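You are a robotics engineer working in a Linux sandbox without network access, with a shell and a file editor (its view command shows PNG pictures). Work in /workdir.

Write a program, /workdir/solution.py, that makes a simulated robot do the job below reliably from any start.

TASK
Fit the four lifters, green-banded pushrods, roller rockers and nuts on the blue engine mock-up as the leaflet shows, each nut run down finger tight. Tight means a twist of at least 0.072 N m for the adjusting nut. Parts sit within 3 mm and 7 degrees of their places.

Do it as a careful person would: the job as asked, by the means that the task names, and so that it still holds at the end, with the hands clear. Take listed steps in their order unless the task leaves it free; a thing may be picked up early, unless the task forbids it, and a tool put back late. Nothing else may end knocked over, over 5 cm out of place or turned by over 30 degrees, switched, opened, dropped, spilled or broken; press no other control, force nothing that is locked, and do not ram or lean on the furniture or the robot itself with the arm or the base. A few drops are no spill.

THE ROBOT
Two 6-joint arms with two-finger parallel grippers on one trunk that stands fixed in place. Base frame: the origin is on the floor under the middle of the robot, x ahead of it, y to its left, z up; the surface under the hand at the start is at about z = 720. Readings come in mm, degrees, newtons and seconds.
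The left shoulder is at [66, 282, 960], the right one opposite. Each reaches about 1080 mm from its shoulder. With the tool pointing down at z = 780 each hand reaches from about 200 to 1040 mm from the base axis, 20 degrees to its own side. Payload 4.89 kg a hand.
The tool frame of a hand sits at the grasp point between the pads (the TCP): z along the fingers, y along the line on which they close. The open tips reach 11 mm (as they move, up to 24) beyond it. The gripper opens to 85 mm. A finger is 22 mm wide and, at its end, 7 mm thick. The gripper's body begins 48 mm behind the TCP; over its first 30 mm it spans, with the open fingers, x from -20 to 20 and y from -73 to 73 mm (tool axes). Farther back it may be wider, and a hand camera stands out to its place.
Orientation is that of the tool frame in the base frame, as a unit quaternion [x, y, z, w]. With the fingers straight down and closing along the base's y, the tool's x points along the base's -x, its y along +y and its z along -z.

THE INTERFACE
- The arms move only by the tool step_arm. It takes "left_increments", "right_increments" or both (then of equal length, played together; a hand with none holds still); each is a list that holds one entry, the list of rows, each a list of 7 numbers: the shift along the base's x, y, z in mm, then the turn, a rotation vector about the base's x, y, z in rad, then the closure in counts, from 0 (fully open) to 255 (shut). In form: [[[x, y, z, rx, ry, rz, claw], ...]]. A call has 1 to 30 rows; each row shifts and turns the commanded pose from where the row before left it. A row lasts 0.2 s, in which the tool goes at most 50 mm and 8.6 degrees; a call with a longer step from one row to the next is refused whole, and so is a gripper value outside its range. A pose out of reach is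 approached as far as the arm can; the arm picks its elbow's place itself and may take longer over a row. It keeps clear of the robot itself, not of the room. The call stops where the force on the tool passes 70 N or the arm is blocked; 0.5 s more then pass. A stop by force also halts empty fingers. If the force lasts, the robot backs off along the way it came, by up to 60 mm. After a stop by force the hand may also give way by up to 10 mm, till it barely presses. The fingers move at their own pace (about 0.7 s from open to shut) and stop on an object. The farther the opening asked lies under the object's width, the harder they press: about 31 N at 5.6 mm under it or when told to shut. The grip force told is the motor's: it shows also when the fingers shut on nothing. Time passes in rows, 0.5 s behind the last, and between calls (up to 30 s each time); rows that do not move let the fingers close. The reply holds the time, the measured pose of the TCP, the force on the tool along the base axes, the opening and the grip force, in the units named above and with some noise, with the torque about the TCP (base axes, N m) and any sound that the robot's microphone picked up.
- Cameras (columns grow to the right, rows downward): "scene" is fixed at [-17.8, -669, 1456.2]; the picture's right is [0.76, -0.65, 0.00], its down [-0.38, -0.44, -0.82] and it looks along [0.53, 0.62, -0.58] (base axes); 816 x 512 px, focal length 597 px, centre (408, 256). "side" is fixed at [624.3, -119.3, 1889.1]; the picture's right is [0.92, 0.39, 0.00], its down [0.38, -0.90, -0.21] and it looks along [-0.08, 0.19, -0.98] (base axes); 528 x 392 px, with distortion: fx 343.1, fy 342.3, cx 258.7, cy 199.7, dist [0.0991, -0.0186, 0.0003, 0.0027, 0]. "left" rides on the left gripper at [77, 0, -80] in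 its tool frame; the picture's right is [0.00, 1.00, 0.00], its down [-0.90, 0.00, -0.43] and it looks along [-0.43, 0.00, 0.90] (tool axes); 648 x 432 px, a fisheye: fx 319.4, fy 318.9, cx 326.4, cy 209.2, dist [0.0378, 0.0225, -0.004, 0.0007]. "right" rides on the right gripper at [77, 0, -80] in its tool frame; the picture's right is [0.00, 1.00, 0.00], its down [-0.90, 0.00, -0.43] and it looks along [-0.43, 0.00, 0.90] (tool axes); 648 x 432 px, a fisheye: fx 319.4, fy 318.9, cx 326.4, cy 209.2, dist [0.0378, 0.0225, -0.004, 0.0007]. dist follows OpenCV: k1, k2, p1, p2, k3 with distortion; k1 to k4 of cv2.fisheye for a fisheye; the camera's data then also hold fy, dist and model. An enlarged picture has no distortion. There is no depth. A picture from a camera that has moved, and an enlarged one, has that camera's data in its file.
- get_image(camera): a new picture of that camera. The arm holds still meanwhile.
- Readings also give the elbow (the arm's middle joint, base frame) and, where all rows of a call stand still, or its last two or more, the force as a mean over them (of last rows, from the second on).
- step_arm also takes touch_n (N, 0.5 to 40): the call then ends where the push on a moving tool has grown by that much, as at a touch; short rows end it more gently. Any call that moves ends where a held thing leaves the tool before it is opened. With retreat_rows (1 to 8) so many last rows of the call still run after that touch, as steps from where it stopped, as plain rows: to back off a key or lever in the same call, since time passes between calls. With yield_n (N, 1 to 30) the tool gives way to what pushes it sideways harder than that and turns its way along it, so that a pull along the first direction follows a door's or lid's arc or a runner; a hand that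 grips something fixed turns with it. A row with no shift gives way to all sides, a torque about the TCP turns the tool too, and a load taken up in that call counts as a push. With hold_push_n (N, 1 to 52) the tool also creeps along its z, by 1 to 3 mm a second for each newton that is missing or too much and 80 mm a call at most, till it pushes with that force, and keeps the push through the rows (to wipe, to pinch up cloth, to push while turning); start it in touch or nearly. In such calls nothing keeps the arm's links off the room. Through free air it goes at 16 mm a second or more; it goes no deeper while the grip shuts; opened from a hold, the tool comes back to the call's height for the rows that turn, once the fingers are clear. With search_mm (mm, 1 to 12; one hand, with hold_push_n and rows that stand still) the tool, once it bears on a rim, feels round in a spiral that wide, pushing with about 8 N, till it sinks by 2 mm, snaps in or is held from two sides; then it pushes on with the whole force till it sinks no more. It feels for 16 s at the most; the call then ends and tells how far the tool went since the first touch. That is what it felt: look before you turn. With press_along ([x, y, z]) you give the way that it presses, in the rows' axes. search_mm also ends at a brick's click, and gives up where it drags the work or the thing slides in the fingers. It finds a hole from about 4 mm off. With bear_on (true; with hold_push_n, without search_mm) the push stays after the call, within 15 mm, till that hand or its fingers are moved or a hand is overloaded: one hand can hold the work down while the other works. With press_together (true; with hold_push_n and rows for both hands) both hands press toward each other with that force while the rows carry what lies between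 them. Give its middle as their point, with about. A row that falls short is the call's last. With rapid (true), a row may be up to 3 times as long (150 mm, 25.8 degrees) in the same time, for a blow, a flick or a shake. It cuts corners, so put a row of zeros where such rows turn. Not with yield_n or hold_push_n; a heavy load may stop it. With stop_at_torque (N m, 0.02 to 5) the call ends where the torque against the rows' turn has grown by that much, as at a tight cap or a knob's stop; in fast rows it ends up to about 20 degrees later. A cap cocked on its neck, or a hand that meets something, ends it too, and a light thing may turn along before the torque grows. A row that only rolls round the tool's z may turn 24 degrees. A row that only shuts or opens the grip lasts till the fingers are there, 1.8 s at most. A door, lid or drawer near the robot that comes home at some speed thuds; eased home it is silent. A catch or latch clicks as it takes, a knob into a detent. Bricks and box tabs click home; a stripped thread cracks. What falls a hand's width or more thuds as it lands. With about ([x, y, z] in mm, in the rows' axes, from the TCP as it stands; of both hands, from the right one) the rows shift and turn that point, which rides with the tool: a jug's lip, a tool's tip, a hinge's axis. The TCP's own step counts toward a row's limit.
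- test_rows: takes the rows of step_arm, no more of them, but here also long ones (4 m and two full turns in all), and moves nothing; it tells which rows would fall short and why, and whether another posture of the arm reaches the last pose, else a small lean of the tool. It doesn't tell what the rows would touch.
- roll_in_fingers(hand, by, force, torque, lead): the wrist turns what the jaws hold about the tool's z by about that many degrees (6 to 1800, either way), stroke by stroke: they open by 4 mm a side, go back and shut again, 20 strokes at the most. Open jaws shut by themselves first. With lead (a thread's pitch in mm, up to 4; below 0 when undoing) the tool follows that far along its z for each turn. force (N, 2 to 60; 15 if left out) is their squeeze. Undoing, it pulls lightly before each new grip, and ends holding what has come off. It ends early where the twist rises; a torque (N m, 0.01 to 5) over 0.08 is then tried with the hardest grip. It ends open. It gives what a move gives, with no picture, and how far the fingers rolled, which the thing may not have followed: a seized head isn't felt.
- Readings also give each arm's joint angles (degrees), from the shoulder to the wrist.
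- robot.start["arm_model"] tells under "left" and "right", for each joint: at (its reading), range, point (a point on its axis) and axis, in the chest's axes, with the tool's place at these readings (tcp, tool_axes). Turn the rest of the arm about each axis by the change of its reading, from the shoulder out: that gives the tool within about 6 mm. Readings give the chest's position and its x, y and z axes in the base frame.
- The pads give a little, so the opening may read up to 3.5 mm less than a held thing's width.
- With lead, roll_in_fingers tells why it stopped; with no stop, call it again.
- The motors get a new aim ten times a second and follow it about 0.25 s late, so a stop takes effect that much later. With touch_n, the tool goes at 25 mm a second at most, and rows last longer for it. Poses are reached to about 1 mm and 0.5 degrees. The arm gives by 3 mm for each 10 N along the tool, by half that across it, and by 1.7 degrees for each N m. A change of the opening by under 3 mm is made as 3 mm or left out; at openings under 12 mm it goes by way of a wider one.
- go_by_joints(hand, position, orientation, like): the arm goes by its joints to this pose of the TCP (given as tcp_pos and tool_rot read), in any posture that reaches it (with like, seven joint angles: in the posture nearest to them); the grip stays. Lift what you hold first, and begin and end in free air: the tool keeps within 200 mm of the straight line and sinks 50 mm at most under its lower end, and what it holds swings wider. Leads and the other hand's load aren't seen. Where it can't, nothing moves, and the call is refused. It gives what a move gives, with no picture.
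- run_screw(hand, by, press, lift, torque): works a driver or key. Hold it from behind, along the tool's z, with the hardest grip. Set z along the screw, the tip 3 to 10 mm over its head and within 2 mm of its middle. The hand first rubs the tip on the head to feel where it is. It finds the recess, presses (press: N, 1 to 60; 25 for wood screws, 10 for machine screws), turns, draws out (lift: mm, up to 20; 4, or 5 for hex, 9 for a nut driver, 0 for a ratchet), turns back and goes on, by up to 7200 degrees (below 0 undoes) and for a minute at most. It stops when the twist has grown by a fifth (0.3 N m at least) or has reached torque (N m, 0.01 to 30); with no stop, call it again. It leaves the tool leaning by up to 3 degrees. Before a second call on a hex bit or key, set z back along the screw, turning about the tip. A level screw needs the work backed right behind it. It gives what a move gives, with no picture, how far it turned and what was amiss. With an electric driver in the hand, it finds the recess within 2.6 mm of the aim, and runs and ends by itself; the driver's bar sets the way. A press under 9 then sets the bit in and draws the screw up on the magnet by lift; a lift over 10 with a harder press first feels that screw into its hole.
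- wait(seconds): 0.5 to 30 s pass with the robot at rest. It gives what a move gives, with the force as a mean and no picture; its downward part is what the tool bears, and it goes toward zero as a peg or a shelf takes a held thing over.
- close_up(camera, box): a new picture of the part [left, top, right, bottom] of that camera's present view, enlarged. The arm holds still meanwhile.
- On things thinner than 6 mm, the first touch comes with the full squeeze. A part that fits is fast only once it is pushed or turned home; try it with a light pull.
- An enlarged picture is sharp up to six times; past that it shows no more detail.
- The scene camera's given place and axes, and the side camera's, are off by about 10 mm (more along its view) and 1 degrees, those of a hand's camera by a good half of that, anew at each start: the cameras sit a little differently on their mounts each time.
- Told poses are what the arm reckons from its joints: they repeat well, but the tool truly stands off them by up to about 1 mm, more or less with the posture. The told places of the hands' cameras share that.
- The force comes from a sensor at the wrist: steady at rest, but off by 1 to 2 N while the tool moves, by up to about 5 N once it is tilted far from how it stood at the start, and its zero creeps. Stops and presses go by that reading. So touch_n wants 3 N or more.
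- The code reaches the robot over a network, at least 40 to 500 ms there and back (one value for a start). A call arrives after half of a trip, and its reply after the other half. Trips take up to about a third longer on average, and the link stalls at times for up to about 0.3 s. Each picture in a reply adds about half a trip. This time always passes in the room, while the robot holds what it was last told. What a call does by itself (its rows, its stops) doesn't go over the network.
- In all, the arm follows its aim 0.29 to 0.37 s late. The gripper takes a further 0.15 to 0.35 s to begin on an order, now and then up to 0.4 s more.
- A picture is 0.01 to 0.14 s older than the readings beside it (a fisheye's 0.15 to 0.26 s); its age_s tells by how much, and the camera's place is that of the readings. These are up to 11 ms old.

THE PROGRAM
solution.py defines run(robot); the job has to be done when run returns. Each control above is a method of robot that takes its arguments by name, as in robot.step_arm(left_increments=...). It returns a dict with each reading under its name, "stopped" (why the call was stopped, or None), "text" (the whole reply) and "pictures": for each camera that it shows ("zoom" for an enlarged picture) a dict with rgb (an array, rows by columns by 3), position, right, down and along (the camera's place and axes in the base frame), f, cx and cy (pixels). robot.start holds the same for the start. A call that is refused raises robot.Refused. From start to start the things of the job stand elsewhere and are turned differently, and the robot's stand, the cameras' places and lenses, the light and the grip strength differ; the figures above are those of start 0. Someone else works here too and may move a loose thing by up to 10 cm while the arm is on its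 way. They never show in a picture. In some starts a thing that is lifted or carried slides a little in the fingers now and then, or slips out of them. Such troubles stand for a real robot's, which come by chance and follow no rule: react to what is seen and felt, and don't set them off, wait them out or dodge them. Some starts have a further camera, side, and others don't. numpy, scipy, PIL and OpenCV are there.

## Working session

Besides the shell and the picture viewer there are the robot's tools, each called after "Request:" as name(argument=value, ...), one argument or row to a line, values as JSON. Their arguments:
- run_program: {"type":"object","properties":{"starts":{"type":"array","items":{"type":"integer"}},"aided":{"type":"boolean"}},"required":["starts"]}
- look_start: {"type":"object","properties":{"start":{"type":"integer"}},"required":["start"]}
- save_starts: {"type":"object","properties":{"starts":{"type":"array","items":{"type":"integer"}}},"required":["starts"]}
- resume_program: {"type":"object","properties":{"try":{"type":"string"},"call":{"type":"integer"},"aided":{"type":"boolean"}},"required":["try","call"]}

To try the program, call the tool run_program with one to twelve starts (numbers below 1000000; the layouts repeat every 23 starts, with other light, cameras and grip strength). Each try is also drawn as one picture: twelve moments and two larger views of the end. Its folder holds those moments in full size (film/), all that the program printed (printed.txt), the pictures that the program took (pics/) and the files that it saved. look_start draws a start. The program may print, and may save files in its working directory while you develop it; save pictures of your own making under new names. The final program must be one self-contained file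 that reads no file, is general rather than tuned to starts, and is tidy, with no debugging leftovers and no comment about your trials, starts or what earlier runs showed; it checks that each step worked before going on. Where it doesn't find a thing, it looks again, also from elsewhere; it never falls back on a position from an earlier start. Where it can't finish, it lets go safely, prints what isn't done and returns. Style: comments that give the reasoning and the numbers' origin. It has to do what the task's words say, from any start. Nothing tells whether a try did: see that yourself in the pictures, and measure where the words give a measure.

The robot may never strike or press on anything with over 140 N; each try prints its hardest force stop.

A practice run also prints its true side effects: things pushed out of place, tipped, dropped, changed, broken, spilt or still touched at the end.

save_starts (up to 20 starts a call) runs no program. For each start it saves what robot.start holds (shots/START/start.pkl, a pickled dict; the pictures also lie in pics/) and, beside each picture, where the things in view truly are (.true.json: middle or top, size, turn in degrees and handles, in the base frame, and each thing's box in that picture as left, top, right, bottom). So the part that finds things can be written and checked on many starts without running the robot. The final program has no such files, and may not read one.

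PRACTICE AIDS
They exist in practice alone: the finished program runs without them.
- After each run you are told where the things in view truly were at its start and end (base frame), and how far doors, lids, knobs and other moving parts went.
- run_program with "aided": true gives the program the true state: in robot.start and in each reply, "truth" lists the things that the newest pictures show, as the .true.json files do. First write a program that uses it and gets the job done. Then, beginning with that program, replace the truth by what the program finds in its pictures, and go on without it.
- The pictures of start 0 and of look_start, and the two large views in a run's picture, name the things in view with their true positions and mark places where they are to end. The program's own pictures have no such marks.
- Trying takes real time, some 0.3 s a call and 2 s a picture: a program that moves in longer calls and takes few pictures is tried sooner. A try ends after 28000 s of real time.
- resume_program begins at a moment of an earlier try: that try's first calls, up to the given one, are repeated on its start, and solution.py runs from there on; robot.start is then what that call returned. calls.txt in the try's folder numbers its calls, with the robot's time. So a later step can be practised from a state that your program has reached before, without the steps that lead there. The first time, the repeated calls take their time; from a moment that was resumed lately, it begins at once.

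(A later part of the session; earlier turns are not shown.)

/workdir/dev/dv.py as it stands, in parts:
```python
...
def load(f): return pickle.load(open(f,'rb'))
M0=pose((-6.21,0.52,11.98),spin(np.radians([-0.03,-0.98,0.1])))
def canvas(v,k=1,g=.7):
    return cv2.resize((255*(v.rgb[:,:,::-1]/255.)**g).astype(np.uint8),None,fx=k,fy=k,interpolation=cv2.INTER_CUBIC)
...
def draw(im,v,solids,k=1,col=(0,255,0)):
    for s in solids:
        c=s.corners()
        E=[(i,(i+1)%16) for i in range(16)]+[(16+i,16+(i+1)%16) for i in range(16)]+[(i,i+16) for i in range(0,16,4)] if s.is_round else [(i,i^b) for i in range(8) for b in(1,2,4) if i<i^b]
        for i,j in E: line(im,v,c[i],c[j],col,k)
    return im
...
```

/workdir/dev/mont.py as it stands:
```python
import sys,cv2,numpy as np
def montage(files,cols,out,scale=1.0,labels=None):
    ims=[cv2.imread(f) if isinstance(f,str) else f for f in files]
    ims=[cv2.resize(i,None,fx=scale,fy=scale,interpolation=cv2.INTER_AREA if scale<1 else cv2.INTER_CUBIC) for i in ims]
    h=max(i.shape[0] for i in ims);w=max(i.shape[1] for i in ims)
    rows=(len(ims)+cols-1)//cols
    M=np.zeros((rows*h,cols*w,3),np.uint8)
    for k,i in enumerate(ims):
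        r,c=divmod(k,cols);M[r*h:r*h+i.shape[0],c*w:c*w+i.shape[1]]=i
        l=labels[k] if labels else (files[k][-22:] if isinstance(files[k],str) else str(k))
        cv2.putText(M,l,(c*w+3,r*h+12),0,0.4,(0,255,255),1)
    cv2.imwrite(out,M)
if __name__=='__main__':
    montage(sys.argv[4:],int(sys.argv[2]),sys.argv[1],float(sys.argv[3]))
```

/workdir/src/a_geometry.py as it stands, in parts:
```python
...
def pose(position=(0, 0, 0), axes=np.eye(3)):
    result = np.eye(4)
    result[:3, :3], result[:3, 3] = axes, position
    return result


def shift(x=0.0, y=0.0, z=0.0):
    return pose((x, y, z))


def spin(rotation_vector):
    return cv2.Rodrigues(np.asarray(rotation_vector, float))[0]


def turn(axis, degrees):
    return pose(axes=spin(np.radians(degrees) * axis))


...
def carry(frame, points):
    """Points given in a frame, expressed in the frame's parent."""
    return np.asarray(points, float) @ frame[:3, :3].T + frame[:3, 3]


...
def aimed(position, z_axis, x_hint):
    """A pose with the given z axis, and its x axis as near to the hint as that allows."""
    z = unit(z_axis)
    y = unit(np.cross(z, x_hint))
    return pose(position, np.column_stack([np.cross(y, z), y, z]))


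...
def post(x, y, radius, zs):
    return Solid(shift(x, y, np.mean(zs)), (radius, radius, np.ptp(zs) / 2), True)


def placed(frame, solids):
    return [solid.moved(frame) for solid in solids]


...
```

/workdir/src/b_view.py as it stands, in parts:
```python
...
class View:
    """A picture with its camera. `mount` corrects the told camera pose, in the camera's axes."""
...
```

View /workdir/tmp/m.png

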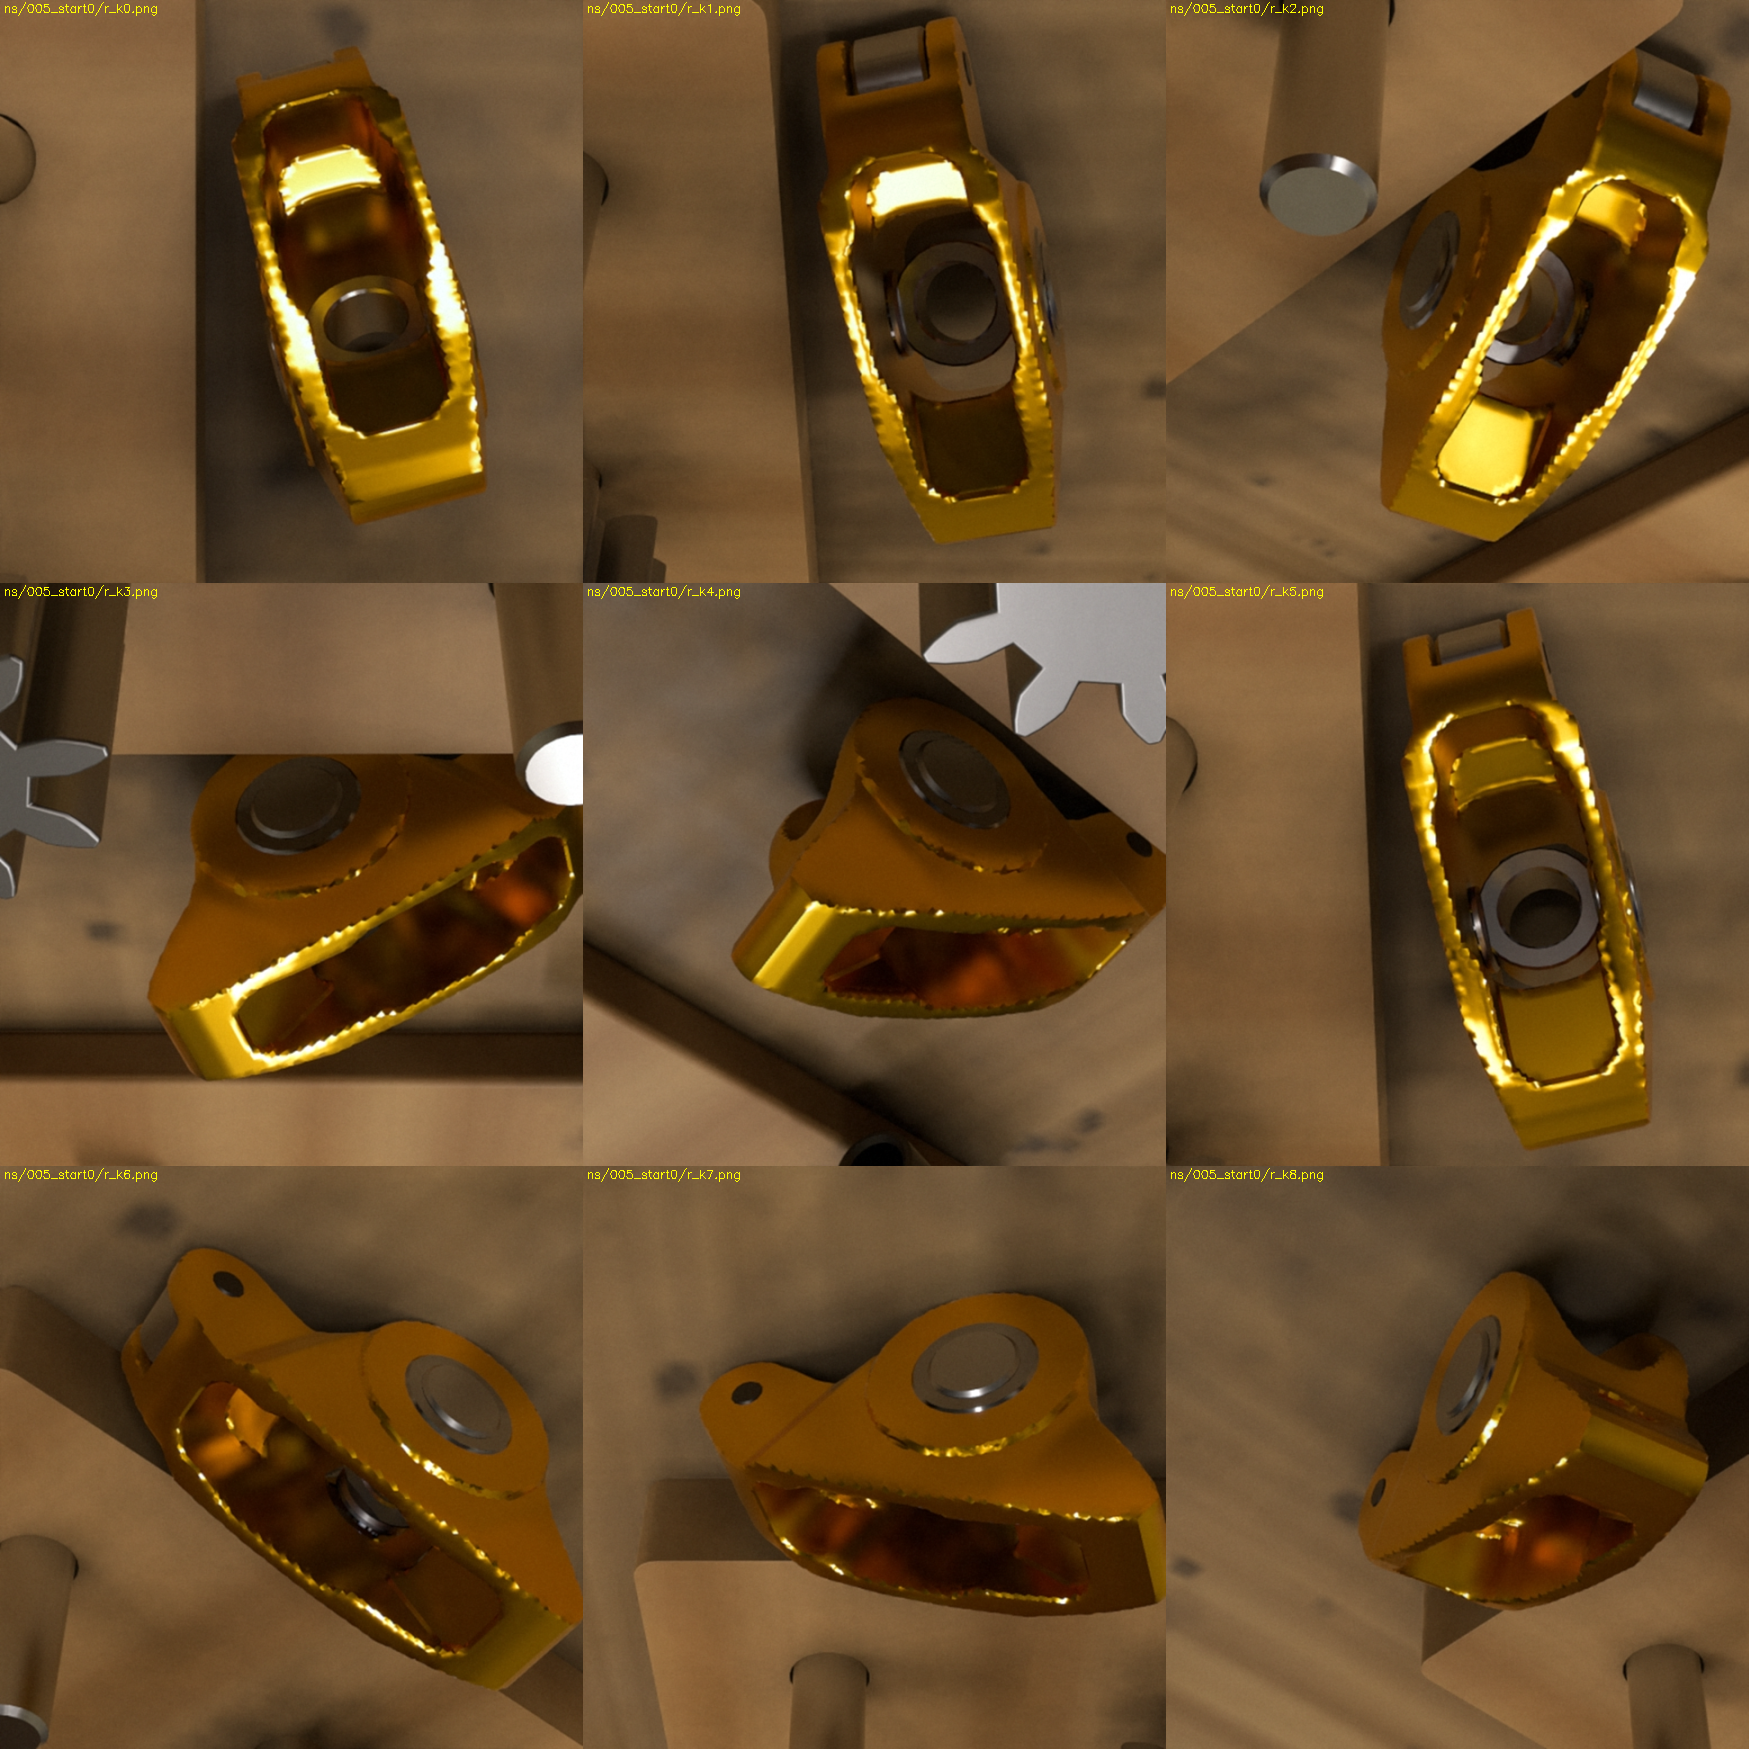

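```bash
cd /workdir; cat > src/c_body.py <<'E'


# ------------------------------------------------------------------------- the robot's own shape

# The left arm as robot.start["arm_model"] gives it; the right arm is its mirror image.
ARM_BASE = np.array([60.0, 420.0, 960.0])
UPPER_ARM, FOREARM, WRIST_OFFSET, WRIST_LINK, HAND_LENGTH = 425.0, 392.0, 134.0, 100.0, 242.0
# The joints' ranges less a reserve. The elbow keeps off the stretched posture and off 158
# degrees, where the links meet; the fifth joint keeps off the wrist's singular postures.
JOINT_LOW = np.array([-160, -88, 14, -55, 22, -170])
JOINT_HIGH = np.array([160, 105, 154, 262, 158, 170])
DOWN = pose(axes=np.diag([-1.0, 1.0, -1.0]))
HAND_CAMERA = aimed((77, 0, -80), (-0.43, 0, 0.903), Y)
TRUNK = [box((-100, 205), (-560, 560), (0, 800))]


def mirrored(side, frame):
    flip = np.diag([1, 1 if side == "left" else -1, 1, 1])
    return flip @ frame @ flip


def posture(side, tool):
    """The six joint angles for a tool pose, with the elbow up; None where it is out of reach."""
    tool = mirrored(side, tool)
    wrist = tool[:3, 3] - HAND_LENGTH * tool[:3, 2] - ARM_BASE
    radius = np.hypot(wrist[0], wrist[1])
    if radius < WRIST_OFFSET + 25:
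        return None
    swing = np.arctan2(wrist[1], wrist[0]) + np.arcsin(WRIST_OFFSET / radius)
    axes = spin(-swing * Z) @ tool[:3, :3] @ DOWN[:3, :3]
    pitch, roll = np.arctan2(axes[0, 2], axes[2, 2]), np.arctan2(axes[1, 0], axes[1, 1])
    out = np.sqrt(radius ** 2 - WRIST_OFFSET ** 2) - WRIST_LINK * np.cos(pitch)
    up = wrist[2] + WRIST_LINK * np.sin(pitch)
    bend = (out ** 2 + up ** 2 - UPPER_ARM ** 2 - FOREARM ** 2) / (2 * UPPER_ARM * FOREARM)
    elbow = np.arccos(np.clip(bend, -1, 1))
    shoulder = np.arctan2(out, up) - np.arctan2(FOREARM * np.sin(elbow), UPPER_ARM + FOREARM * bend)
    angles = np.degrees([-swing, shoulder, elbow, shoulder + elbow - pitch,
                         np.arccos(np.clip(axes[1, 2], -1, 1)), roll])
    return angles if np.all((angles > JOINT_LOW) & (angles < JOINT_HIGH)) else None


def link_frames(side, angles):
    """The frames of the shoulder, the elbow, the first two wrist joints and the tool."""
    shoulder = pose(ARM_BASE) @ turn(Z, -angles[0]) @ turn(Y, angles[1])
    elbow = shoulder @ shift(z=UPPER_ARM) @ turn(Y, angles[2])
    first = elbow @ shift(z=FOREARM) @ turn(Y, -angles[3])
    second = first @ shift(WRIST_LINK, -WRIST_OFFSET) @ turn(X, angles[4] - 90)
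    tool = second @ turn(Z, angles[5]) @ DOWN @ shift(z=HAND_LENGTH)
    return [mirrored(side, frame) for frame in (shoulder, elbow, first, second, tool)]


def links(side, angles):
    """The arm as capsules: (one end, other end, radius)."""
    shoulder, elbow, first, second, _ = link_frames(side, angles)
    inward = -1 if side == "left" else 1
    spans = [(shoulder, (0, 138, 0), (0, 138, UPPER_ARM), 62),
             (elbow, (0, 138, 0), (0, 0, 0), 62),
             (elbow, (0, 7, 0), (0, 7, FOREARM), 48),
             (first, (0, -10, 0), (0, WRIST_OFFSET, 0), 45),
             (first, (-15, WRIST_OFFSET, 0), (WRIST_LINK, WRIST_OFFSET, 0), 45),
             (second, (0, 0, 20), (0, 0, -70), 43)]
    return [(*carry(frame, np.array([a, b]) * (1, inward, 1)), radius)
            for frame, a, b, radius in spans]


def fingertip(gap):
    """How far the tips reach beyond the TCP: the fingers swing on links 57 mm long."""
    return np.sqrt(57.15 ** 2 - (gap / 2 - 5.2) ** 2) - 35.0


def hand_solids(gap):
    """The gripper at an opening, in the tool frame: first the fingers' four solids."""
    tip, pad = fingertip(gap), gap / 2
    paired = [(11, (pad, pad + 7), (tip - 38, tip)),
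              (8, (pad + 6, pad + 12.5), (tip - 40, tip - 7)),
              (14, (pad, pad + 24), (tip - 52, tip - 38)),
              (19, (0, 38 + 0.8 * pad), (tip - 68, tip - 50)),
              (19, (0, 62 + 0.27 * pad), (-100, tip - 66 + 0.4 * pad))]
    solids = [box((-half, half), np.multiply(ys, sign), zs)
              for half, ys, zs in paired for sign in (1, -1)]
    return solids + [box((-32, 32), (-38, 38), (-105, -50)), post(0, 0, 39, (-200, -85)),
                     box((-55, -30), (-20, 20), (-124, -84)),
                     box((30, 101), (-17, 17), (-128, -80))]
E
ls runs/006_start0/*.pkl; cat > tmp/t.py <<'E'
exec(open('dev/dv.py').read())
ims=[]
for f in sorted(glob.glob('runs/006_start0/g_*.pkl')):
    p=load(f); r=p['read']; 
    if p['cam']!='right': continue
    v=View(p,M0); T=pose(r['left_tcp_pos'],Rotation.from_quat(r['left_tool_rot']).as_matrix())
    for s in('left','right'):
        T_=pose(r[s+'_tcp_pos'],Rotation.from_quat(r[s+'_tool_rot']).as_matrix());q=posture(s,T_)
        print(f,s,q,r[s+'_joint angles'],q is not None and np.abs(link_frames(s,q)[-1]-T_).max())
    ims.append(draw(canvas(v),v,placed(T,hand_solids(r['left_finger_gap']))))
montage(ims,3,'tmp/m.png')
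E
python tmp/t.py
```

```text
runs/006_start0/g_arm.pkl
runs/006_start0/g_back.pkl
runs/006_start0/g_front_0.pkl
runs/006_start0/g_front_150.pkl
runs/006_start0/g_front_200.pkl
runs/006_start0/g_front_255.pkl
runs/006_start0/g_front_80.pkl
runs/006_start0/g_side_open.pkl
runs/006_start0/g_side_shut.pkl
runs/006_start0/own_150.pkl
runs/006_start0/own_shut.pkl
runs/006_start0/sc.pkl
runs/006_start0/sd.pkl
runs/006_start0/g_arm.pkl left [10.69 -2.43 95.59 93.05 89.98 10.69] [10.7, -2.5, 0.0, 95.7, 93.1, 90.0, 10.7] 2.2737367544323206e-13
runs/006_start0/g_arm.pkl right [  -6.29   -8.09  102.37   81.16   26.09 -104.59] [-6.3, -8.1, 0.0, 102.4, 81.1, 26.0, -104.6] 2.2737367544323206e-13
runs/006_start0/g_back.pkl left None [10.5, -2.4, 0.0, 95.9, 93.3, 89.8, 175.3] False
runs/006_start0/g_back.pkl right [  -6.34   -8.18  102.47   81.26   26.08 -104.39] [-6.4, -8.1, 0.0, 102.4, 81.1, 26.0, -104.6] 4.547473508864641e-13
runs/006_start0/g_front_0.pkl left [ 10.68  -2.36  95.72  93.2   89.97 101.01] [10.7, -2.4, 0.0, 95.8, 93.2, 90.0, 101.0] 2.2737367544323206e-13
runs/006_start0/g_front_0.pkl right [  -6.34   -8.17  102.46   81.27   26.08 -104.39] [-6.4, -8.1, 0.0, 102.4, 81.1, 26.0, -104.6] 2.2737367544323206e-13
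runs/006_start0/g_front_150.pkl left [ 10.68  -2.36  95.72  93.2   89.97 100.84] [10.7, -2.4, 0.0, 95.8, 93.2, 90.0, 100.8] 1.1368683772161603e-13
runs/006_start0/g_front_150.pkl right [  -6.34   -8.17  102.46   81.27   26.08 -104.39] [-6.4, -8.1, 0.0, 102.4, 81.1, 26.0, -104.6] 2.2737367544323206e-13
runs/006_start0/g_front_200.pkl left [ 10.68  -2.36  95.72  93.2   89.97 100.84] [10.7, -2.4, 0.0, 95.8, 93.2, 90.0, 100.8] 1.1368683772161603e-13
runs/006_start0/g_front_200.pkl right [  -6.34   -8.17  102.46   81.27   26.08 -104.39] [-6.4, -8.1, 0.0, 102.4, 81.1, 26.0, -104.6] 2.2737367544323206e-13
runs/006_start0/g_front_255.pkl left [ 10.68  -2.36  95.72  93.2   89.97 100.84] [10.7, -2.4, 0.0, 95.8, 93.2, 90.0, 100.8] 1.1368683772161603e-13
runs/006_start0/g_front_255.pkl right [  -6.34   -8.17  102.46   81.27   26.08 -104.39] [-6.4, -8.1, 0.0, 102.4, 81.1, 26.0, -104.6] 2.2737367544323206e-13
runs/006_start0/g_front_80.pkl left [ 10.68  -2.36  95.72  93.2   89.97 100.84] [10.7, -2.4, 0.0, 95.8, 93.2, 90.0, 100.8] 1.1368683772161603e-13
runs/006_start0/g_front_80.pkl right [  -6.34   -8.17  102.46   81.27   26.08 -104.39] [-6.4, -8.1, 0.0, 102.4, 81.1, 26.0, -104.6] 2.2737367544323206e-13
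runs/006_start0/g_side_open.pkl left [10.69 -2.43 95.59 93.05 89.98 10.69] [10.7, -2.5, 0.0, 95.7, 93.1, 90.0, 10.7] 2.2737367544323206e-13
runs/006_start0/g_side_open.pkl right [  -6.29   -8.09  102.37   81.16   26.09 -104.59] [-6.3, -8.1, 0.0, 102.4, 81.1, 26.0, -104.6] 2.2737367544323206e-13
runs/006_start0/g_side_shut.pkl left [10.74 -2.45 95.56 93.13 89.89 10.74] [10.7, -2.4, 0.0, 95.5, 93.1, 89.9, 10.7] 2.2737367544323206e-13
runs/006_start0/g_side_shut.pkl right [  -6.34   -8.17  102.46   81.27   26.08 -104.39] [-6.4, -8.1, 0.0, 102.4, 81.1, 26.0, -104.6] 2.2737367544323206e-13
```

View /workdir/tmp/m.png

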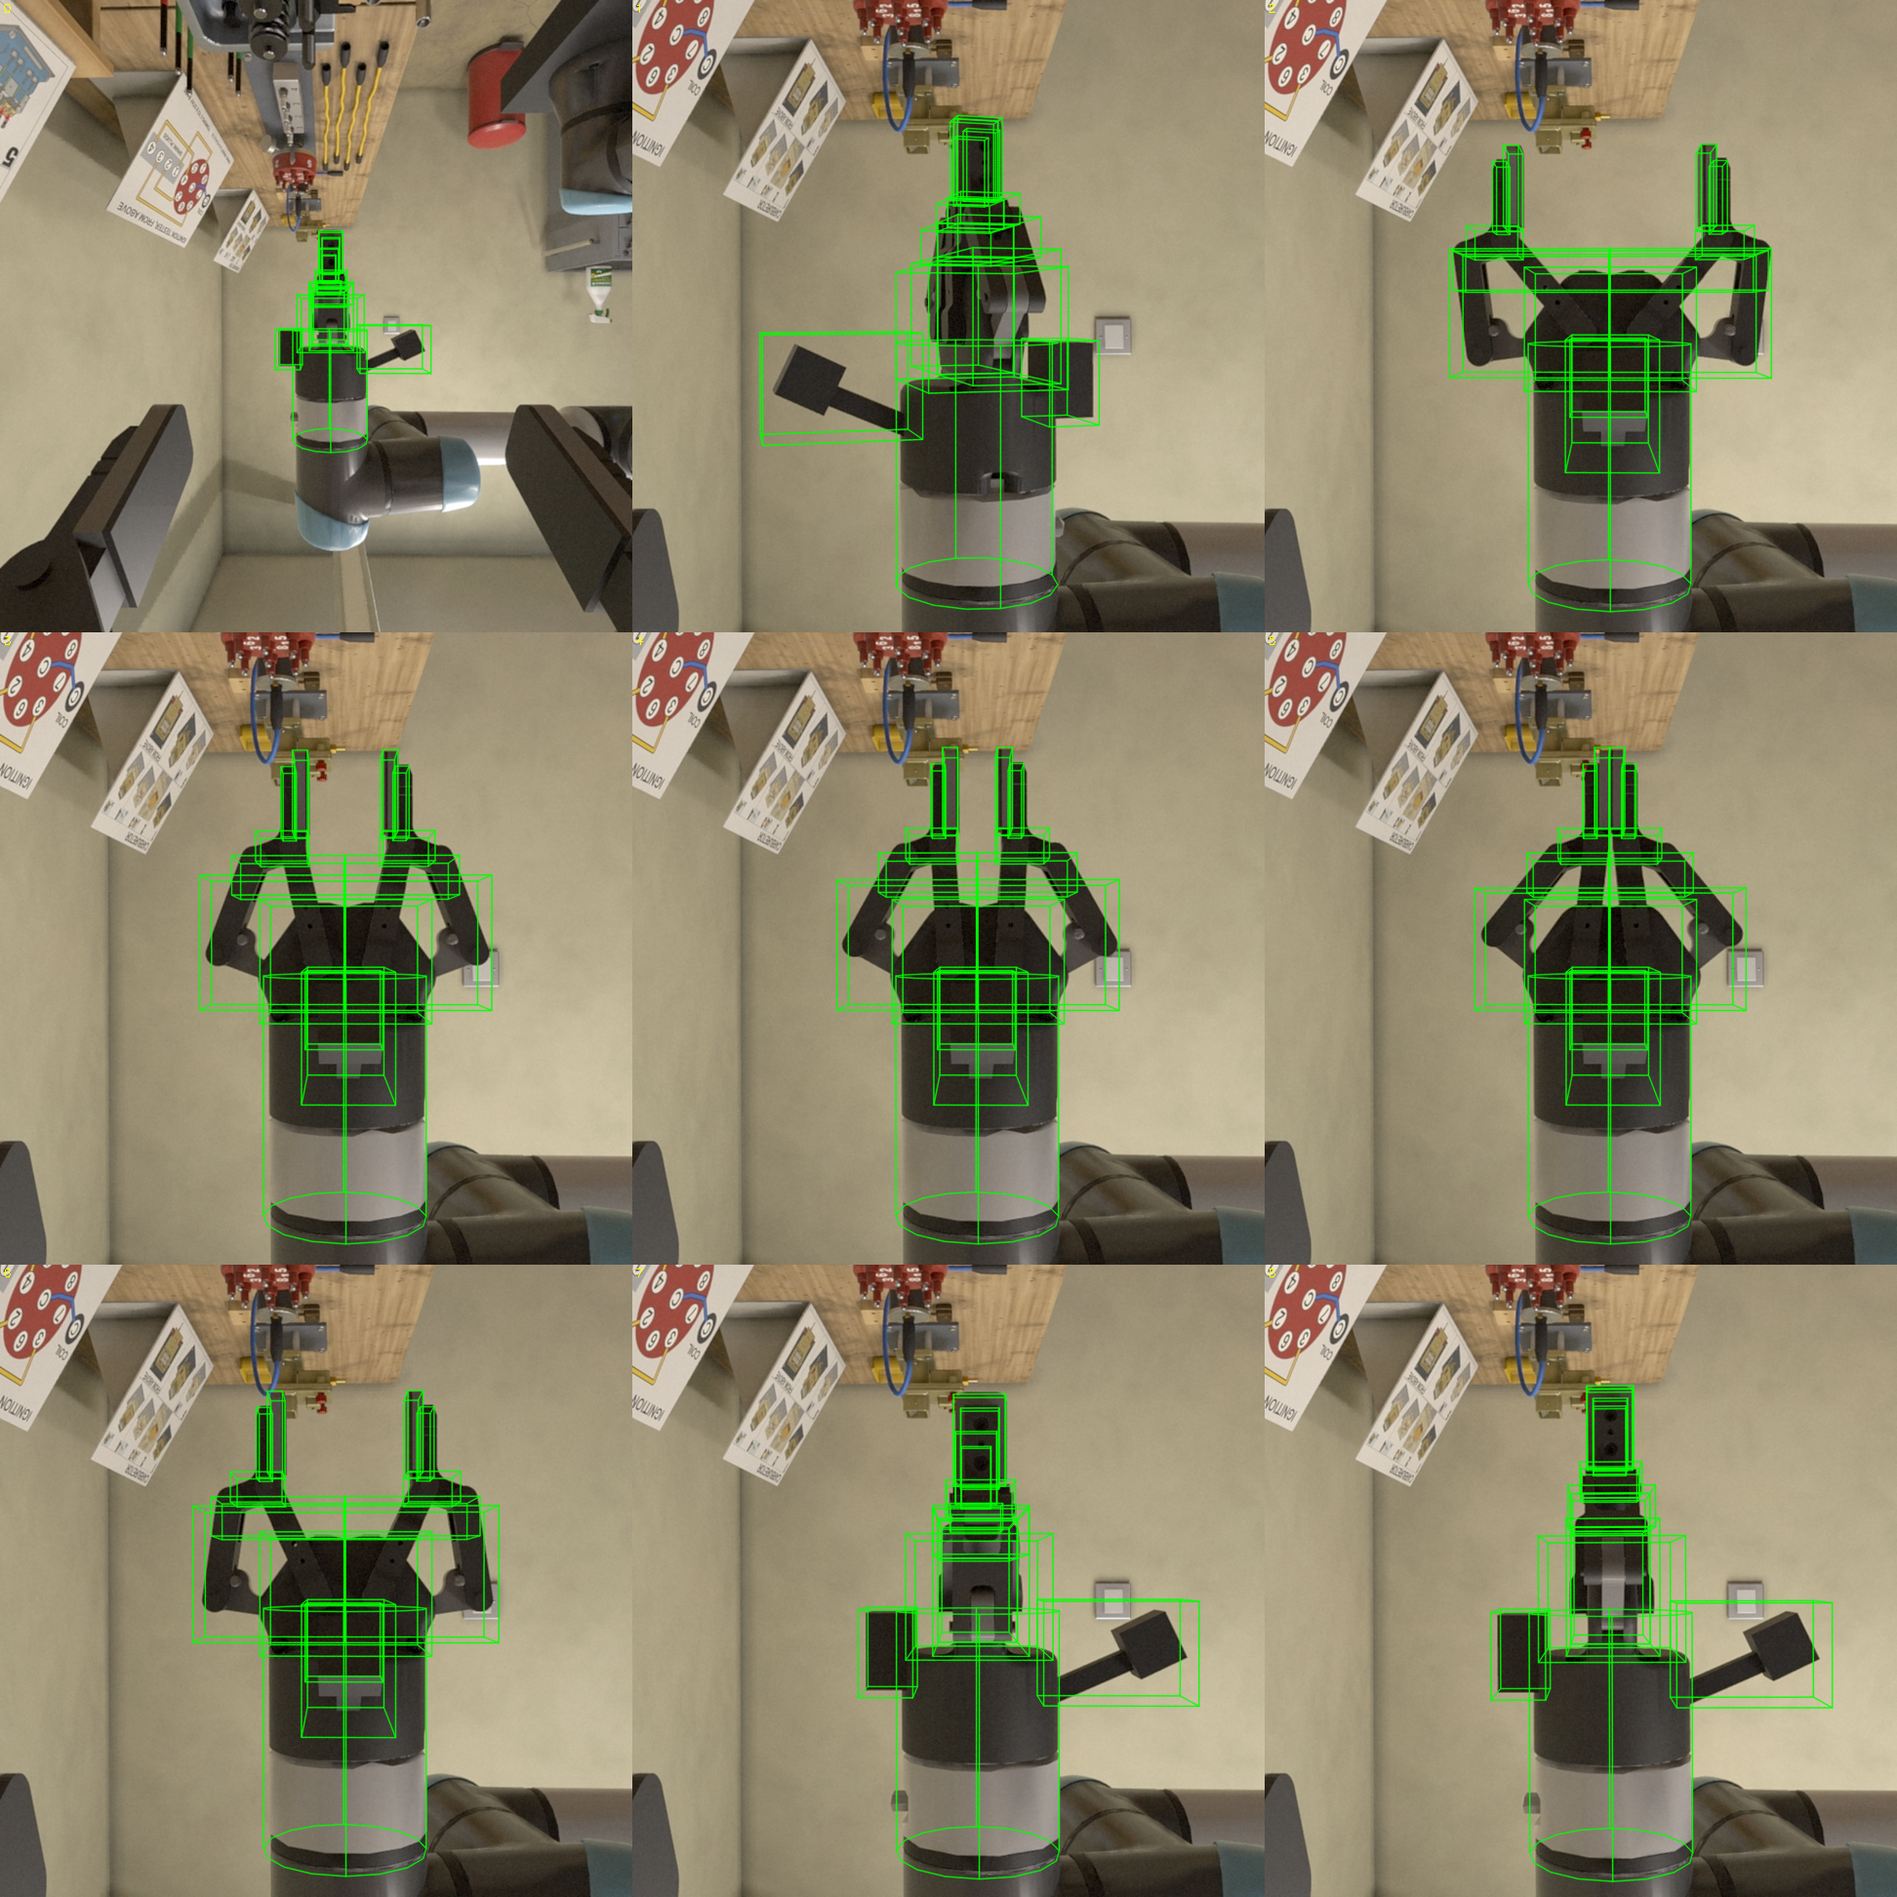

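```bash
cd /workdir; python - <<'E'
import re
s=open('src/c_body.py').read()
s=s.replace("box((-32, 32), (-38, 38), (-105, -50)), post(0, 0, 39, (-200, -85)),\n                     box((-55, -30), (-20, 20), (-124, -84)),\n                     box((30, 101), (-17, 17), (-128, -80))]","post(0, 0, 39, (-200, -100)), box((-55, -30), (-20, 20), (-124, -84)),\n                     box((30, 101), (-17, 17), (-128, -82))]")
open('src/c_body.py','w').write(s)
exec(open('dev/dv.py').read())
p=load('runs/005_start0/r_k0.pkl')
for t in p['truth']: print(t['name'],t['centre'],t['size'],t['yaw'],t['tilt'])
for i in range(23):
    s=load(f'shots/{i}/start.pkl'); print(i,s['chest position'],s['left_tcp_pos'],s['right_tcp_pos'],list(s['pictures']))
E
python dev/mont.py tmp/m.png 3 0.9 runs/005_start0/r_n{0,1,2}.png runs/005_start0/l_{a0,a1,b0,b1,r0,r1}.png
```

```text
solid lifter [396.0, 212.0, 731.0] [22.0, 22.0, 50.0] -102.0 90
green-banded pushrod [620.0, 316.0, 809.0] [8.0, 8.0, 169.0] -93.0 2
roller rocker [611.0, -148.0, 741.0] [73.0, 26.0, 46.0] 92.0 26
solid lifter [362.0, 354.0, 745.0] [22.0, 22.0, 50.0] 62.0 0
green-banded pushrod [615.0, 220.0, 809.0] [8.0, 8.0, 169.0] -93.0 2
roller rocker [480.0, -376.0, 739.0] [73.0, 26.0, 46.0] 15.0 45
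solid lifter [586.0, 353.0, 745.0] [22.0, 22.0, 50.0] 37.0 0
green-banded pushrod [685.0, 313.0, 809.0] [8.0, 8.0, 169.0] -93.0 2
roller rocker [706.0, -55.0, 739.0] [73.0, 26.0, 46.0] 163.0 45
solid lifter [439.0, 310.0, 745.0] [22.0, 22.0, 50.0] -71.0 0
green-banded pushrod [682.0, 265.0, 809.0] [8.0, 8.0, 169.0] -93.0 2
roller rocker [713.0, -161.0, 739.0] [73.0, 26.0, 46.0] 137.0 45
adjusting nut [382.0, -144.0, 728.0] [18.0, 16.0, 42.0] -13.0 90
adjusting nut [697.0, -304.0, 728.0] [18.0, 16.0, 42.0] -57.0 90
adjusting nut [416.0, -310.0, 740.0] [18.0, 16.0, 42.0] -107.0 90
adjusting nut [650.0, -342.0, 728.0] [18.0, 16.0, 42.0] -44.0 90
0 [0.2, 0.0, 960.0] [539.1, 307.1, 1113.9] [472.4, -43.1, 1152.8] ['scene', 'right', 'left', 'side']
1 [-0.2, 0.1, 960.1] [459.4, 119.2, 1185.7] [514.6, -316.4, 1144.7] ['scene', 'right', 'left', 'side']
2 [-0.0, 0.0, 959.9] [481.7, 286.8, 1192.0] [534.3, -169.3, 1118.7] ['scene', 'right', 'left', 'side']
3 [0.0, -0.2, 960.1] [432.3, 408.8, 1205.3] [467.0, -84.1, 1193.1] ['scene', 'right', 'left', 'side']
4 [-0.0, 0.1, 960.0] [452.9, 331.2, 1198.8] [467.9, -76.4, 1199.1] ['scene', 'right', 'left', 'side']
5 [0.1, 0.1, 959.8] [456.9, 127.2, 1206.9] [472.6, -301.7, 1163.2] ['scene', 'right', 'left', 'side']
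6 [-0.0, -0.0, 960.0] [474.2, 12.6, 1121.1] [561.6, -448.5, 1139.3] ['scene', 'right', 'left', 'side']
7 [0.0, 0.1, 960.1] [546.1, 127.6, 1140.6] [581.7, -424.8, 1159.7] ['scene', 'right', 'left', 'side']
8 [0.0, -0.1, 959.9] [504.6, 243.3, 1146.6] [529.7, -183.3, 1179.1] ['scene', 'right', 'left', 'side']
9 [0.0, -0.0, 960.1] [503.3, 246.5, 1211.4] [525.0, -195.0, 1184.3] ['scene', 'right', 'left', 'side']
10 [-0.2, 0.1, 960.0] [464.3, 95.0, 1153.6] [493.2, -370.0, 1151.7] ['scene', 'right', 'left', 'side']
11 [-0.1, -0.0, 960.0] [552.0, 402.3, 1145.5] [473.3, -33.7, 1136.6] ['scene', 'right', 'left', 'side']
12 [0.2, -0.1, 960.2] [550.6, 262.8, 1166.3] [625.0, -307.5, 1125.0] ['scene', 'right', 'left', 'side']
13 [0.1, 0.1, 960.1] [469.6, -67.0, 1133.5] [501.7, -522.4, 1148.1] ['scene', 'right', 'left', 'side']
14 [0.2, 0.0, 960.0] [462.5, 316.1, 1178.7] [464.0, -94.3, 1167.5] ['scene', 'right', 'left', 'side']
15 [0.1, -0.0, 960.0] [547.4, 118.9, 1142.4] [476.9, -294.1, 1194.0] ['scene', 'right', 'left', 'side']
16 [-0.0, -0.1, 960.0] [453.7, 138.0, 1202.7] [516.4, -218.2, 1207.3] ['scene', 'right', 'left', 'side']
17 [0.1, -0.0, 959.9] [552.7, 92.6, 1117.5] [553.5, -344.8, 1211.7] ['scene', 'right', 'left', 'side']
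18 [-0.0, -0.0, 959.9] [566.6, 412.2, 1140.6] [386.6, -28.2, 1211.3] ['scene', 'right', 'left', 'side']
19 [0.1, -0.0, 960.1] [475.5, 297.2, 1159.1] [533.2, -172.3, 1153.5] ['scene', 'right', 'left', 'side']
20 [0.0, -0.1, 960.2] [474.2, 7.1, 1120.7] [397.1, -446.7, 1201.0] ['scene', 'right', 'left', 'side']
21 [-0.0, 0.1, 959.8] [506.5, 240.3, 1170.0] [514.4, -221.5, 1133.6] ['scene', 'right', 'left', 'side']
22 [0.1, 0.1, 959.9] [649.0, 446.8, 1127.4] [465.8, -89.7, 1143.8] ['scene', 'right', 'left', 'side']
```

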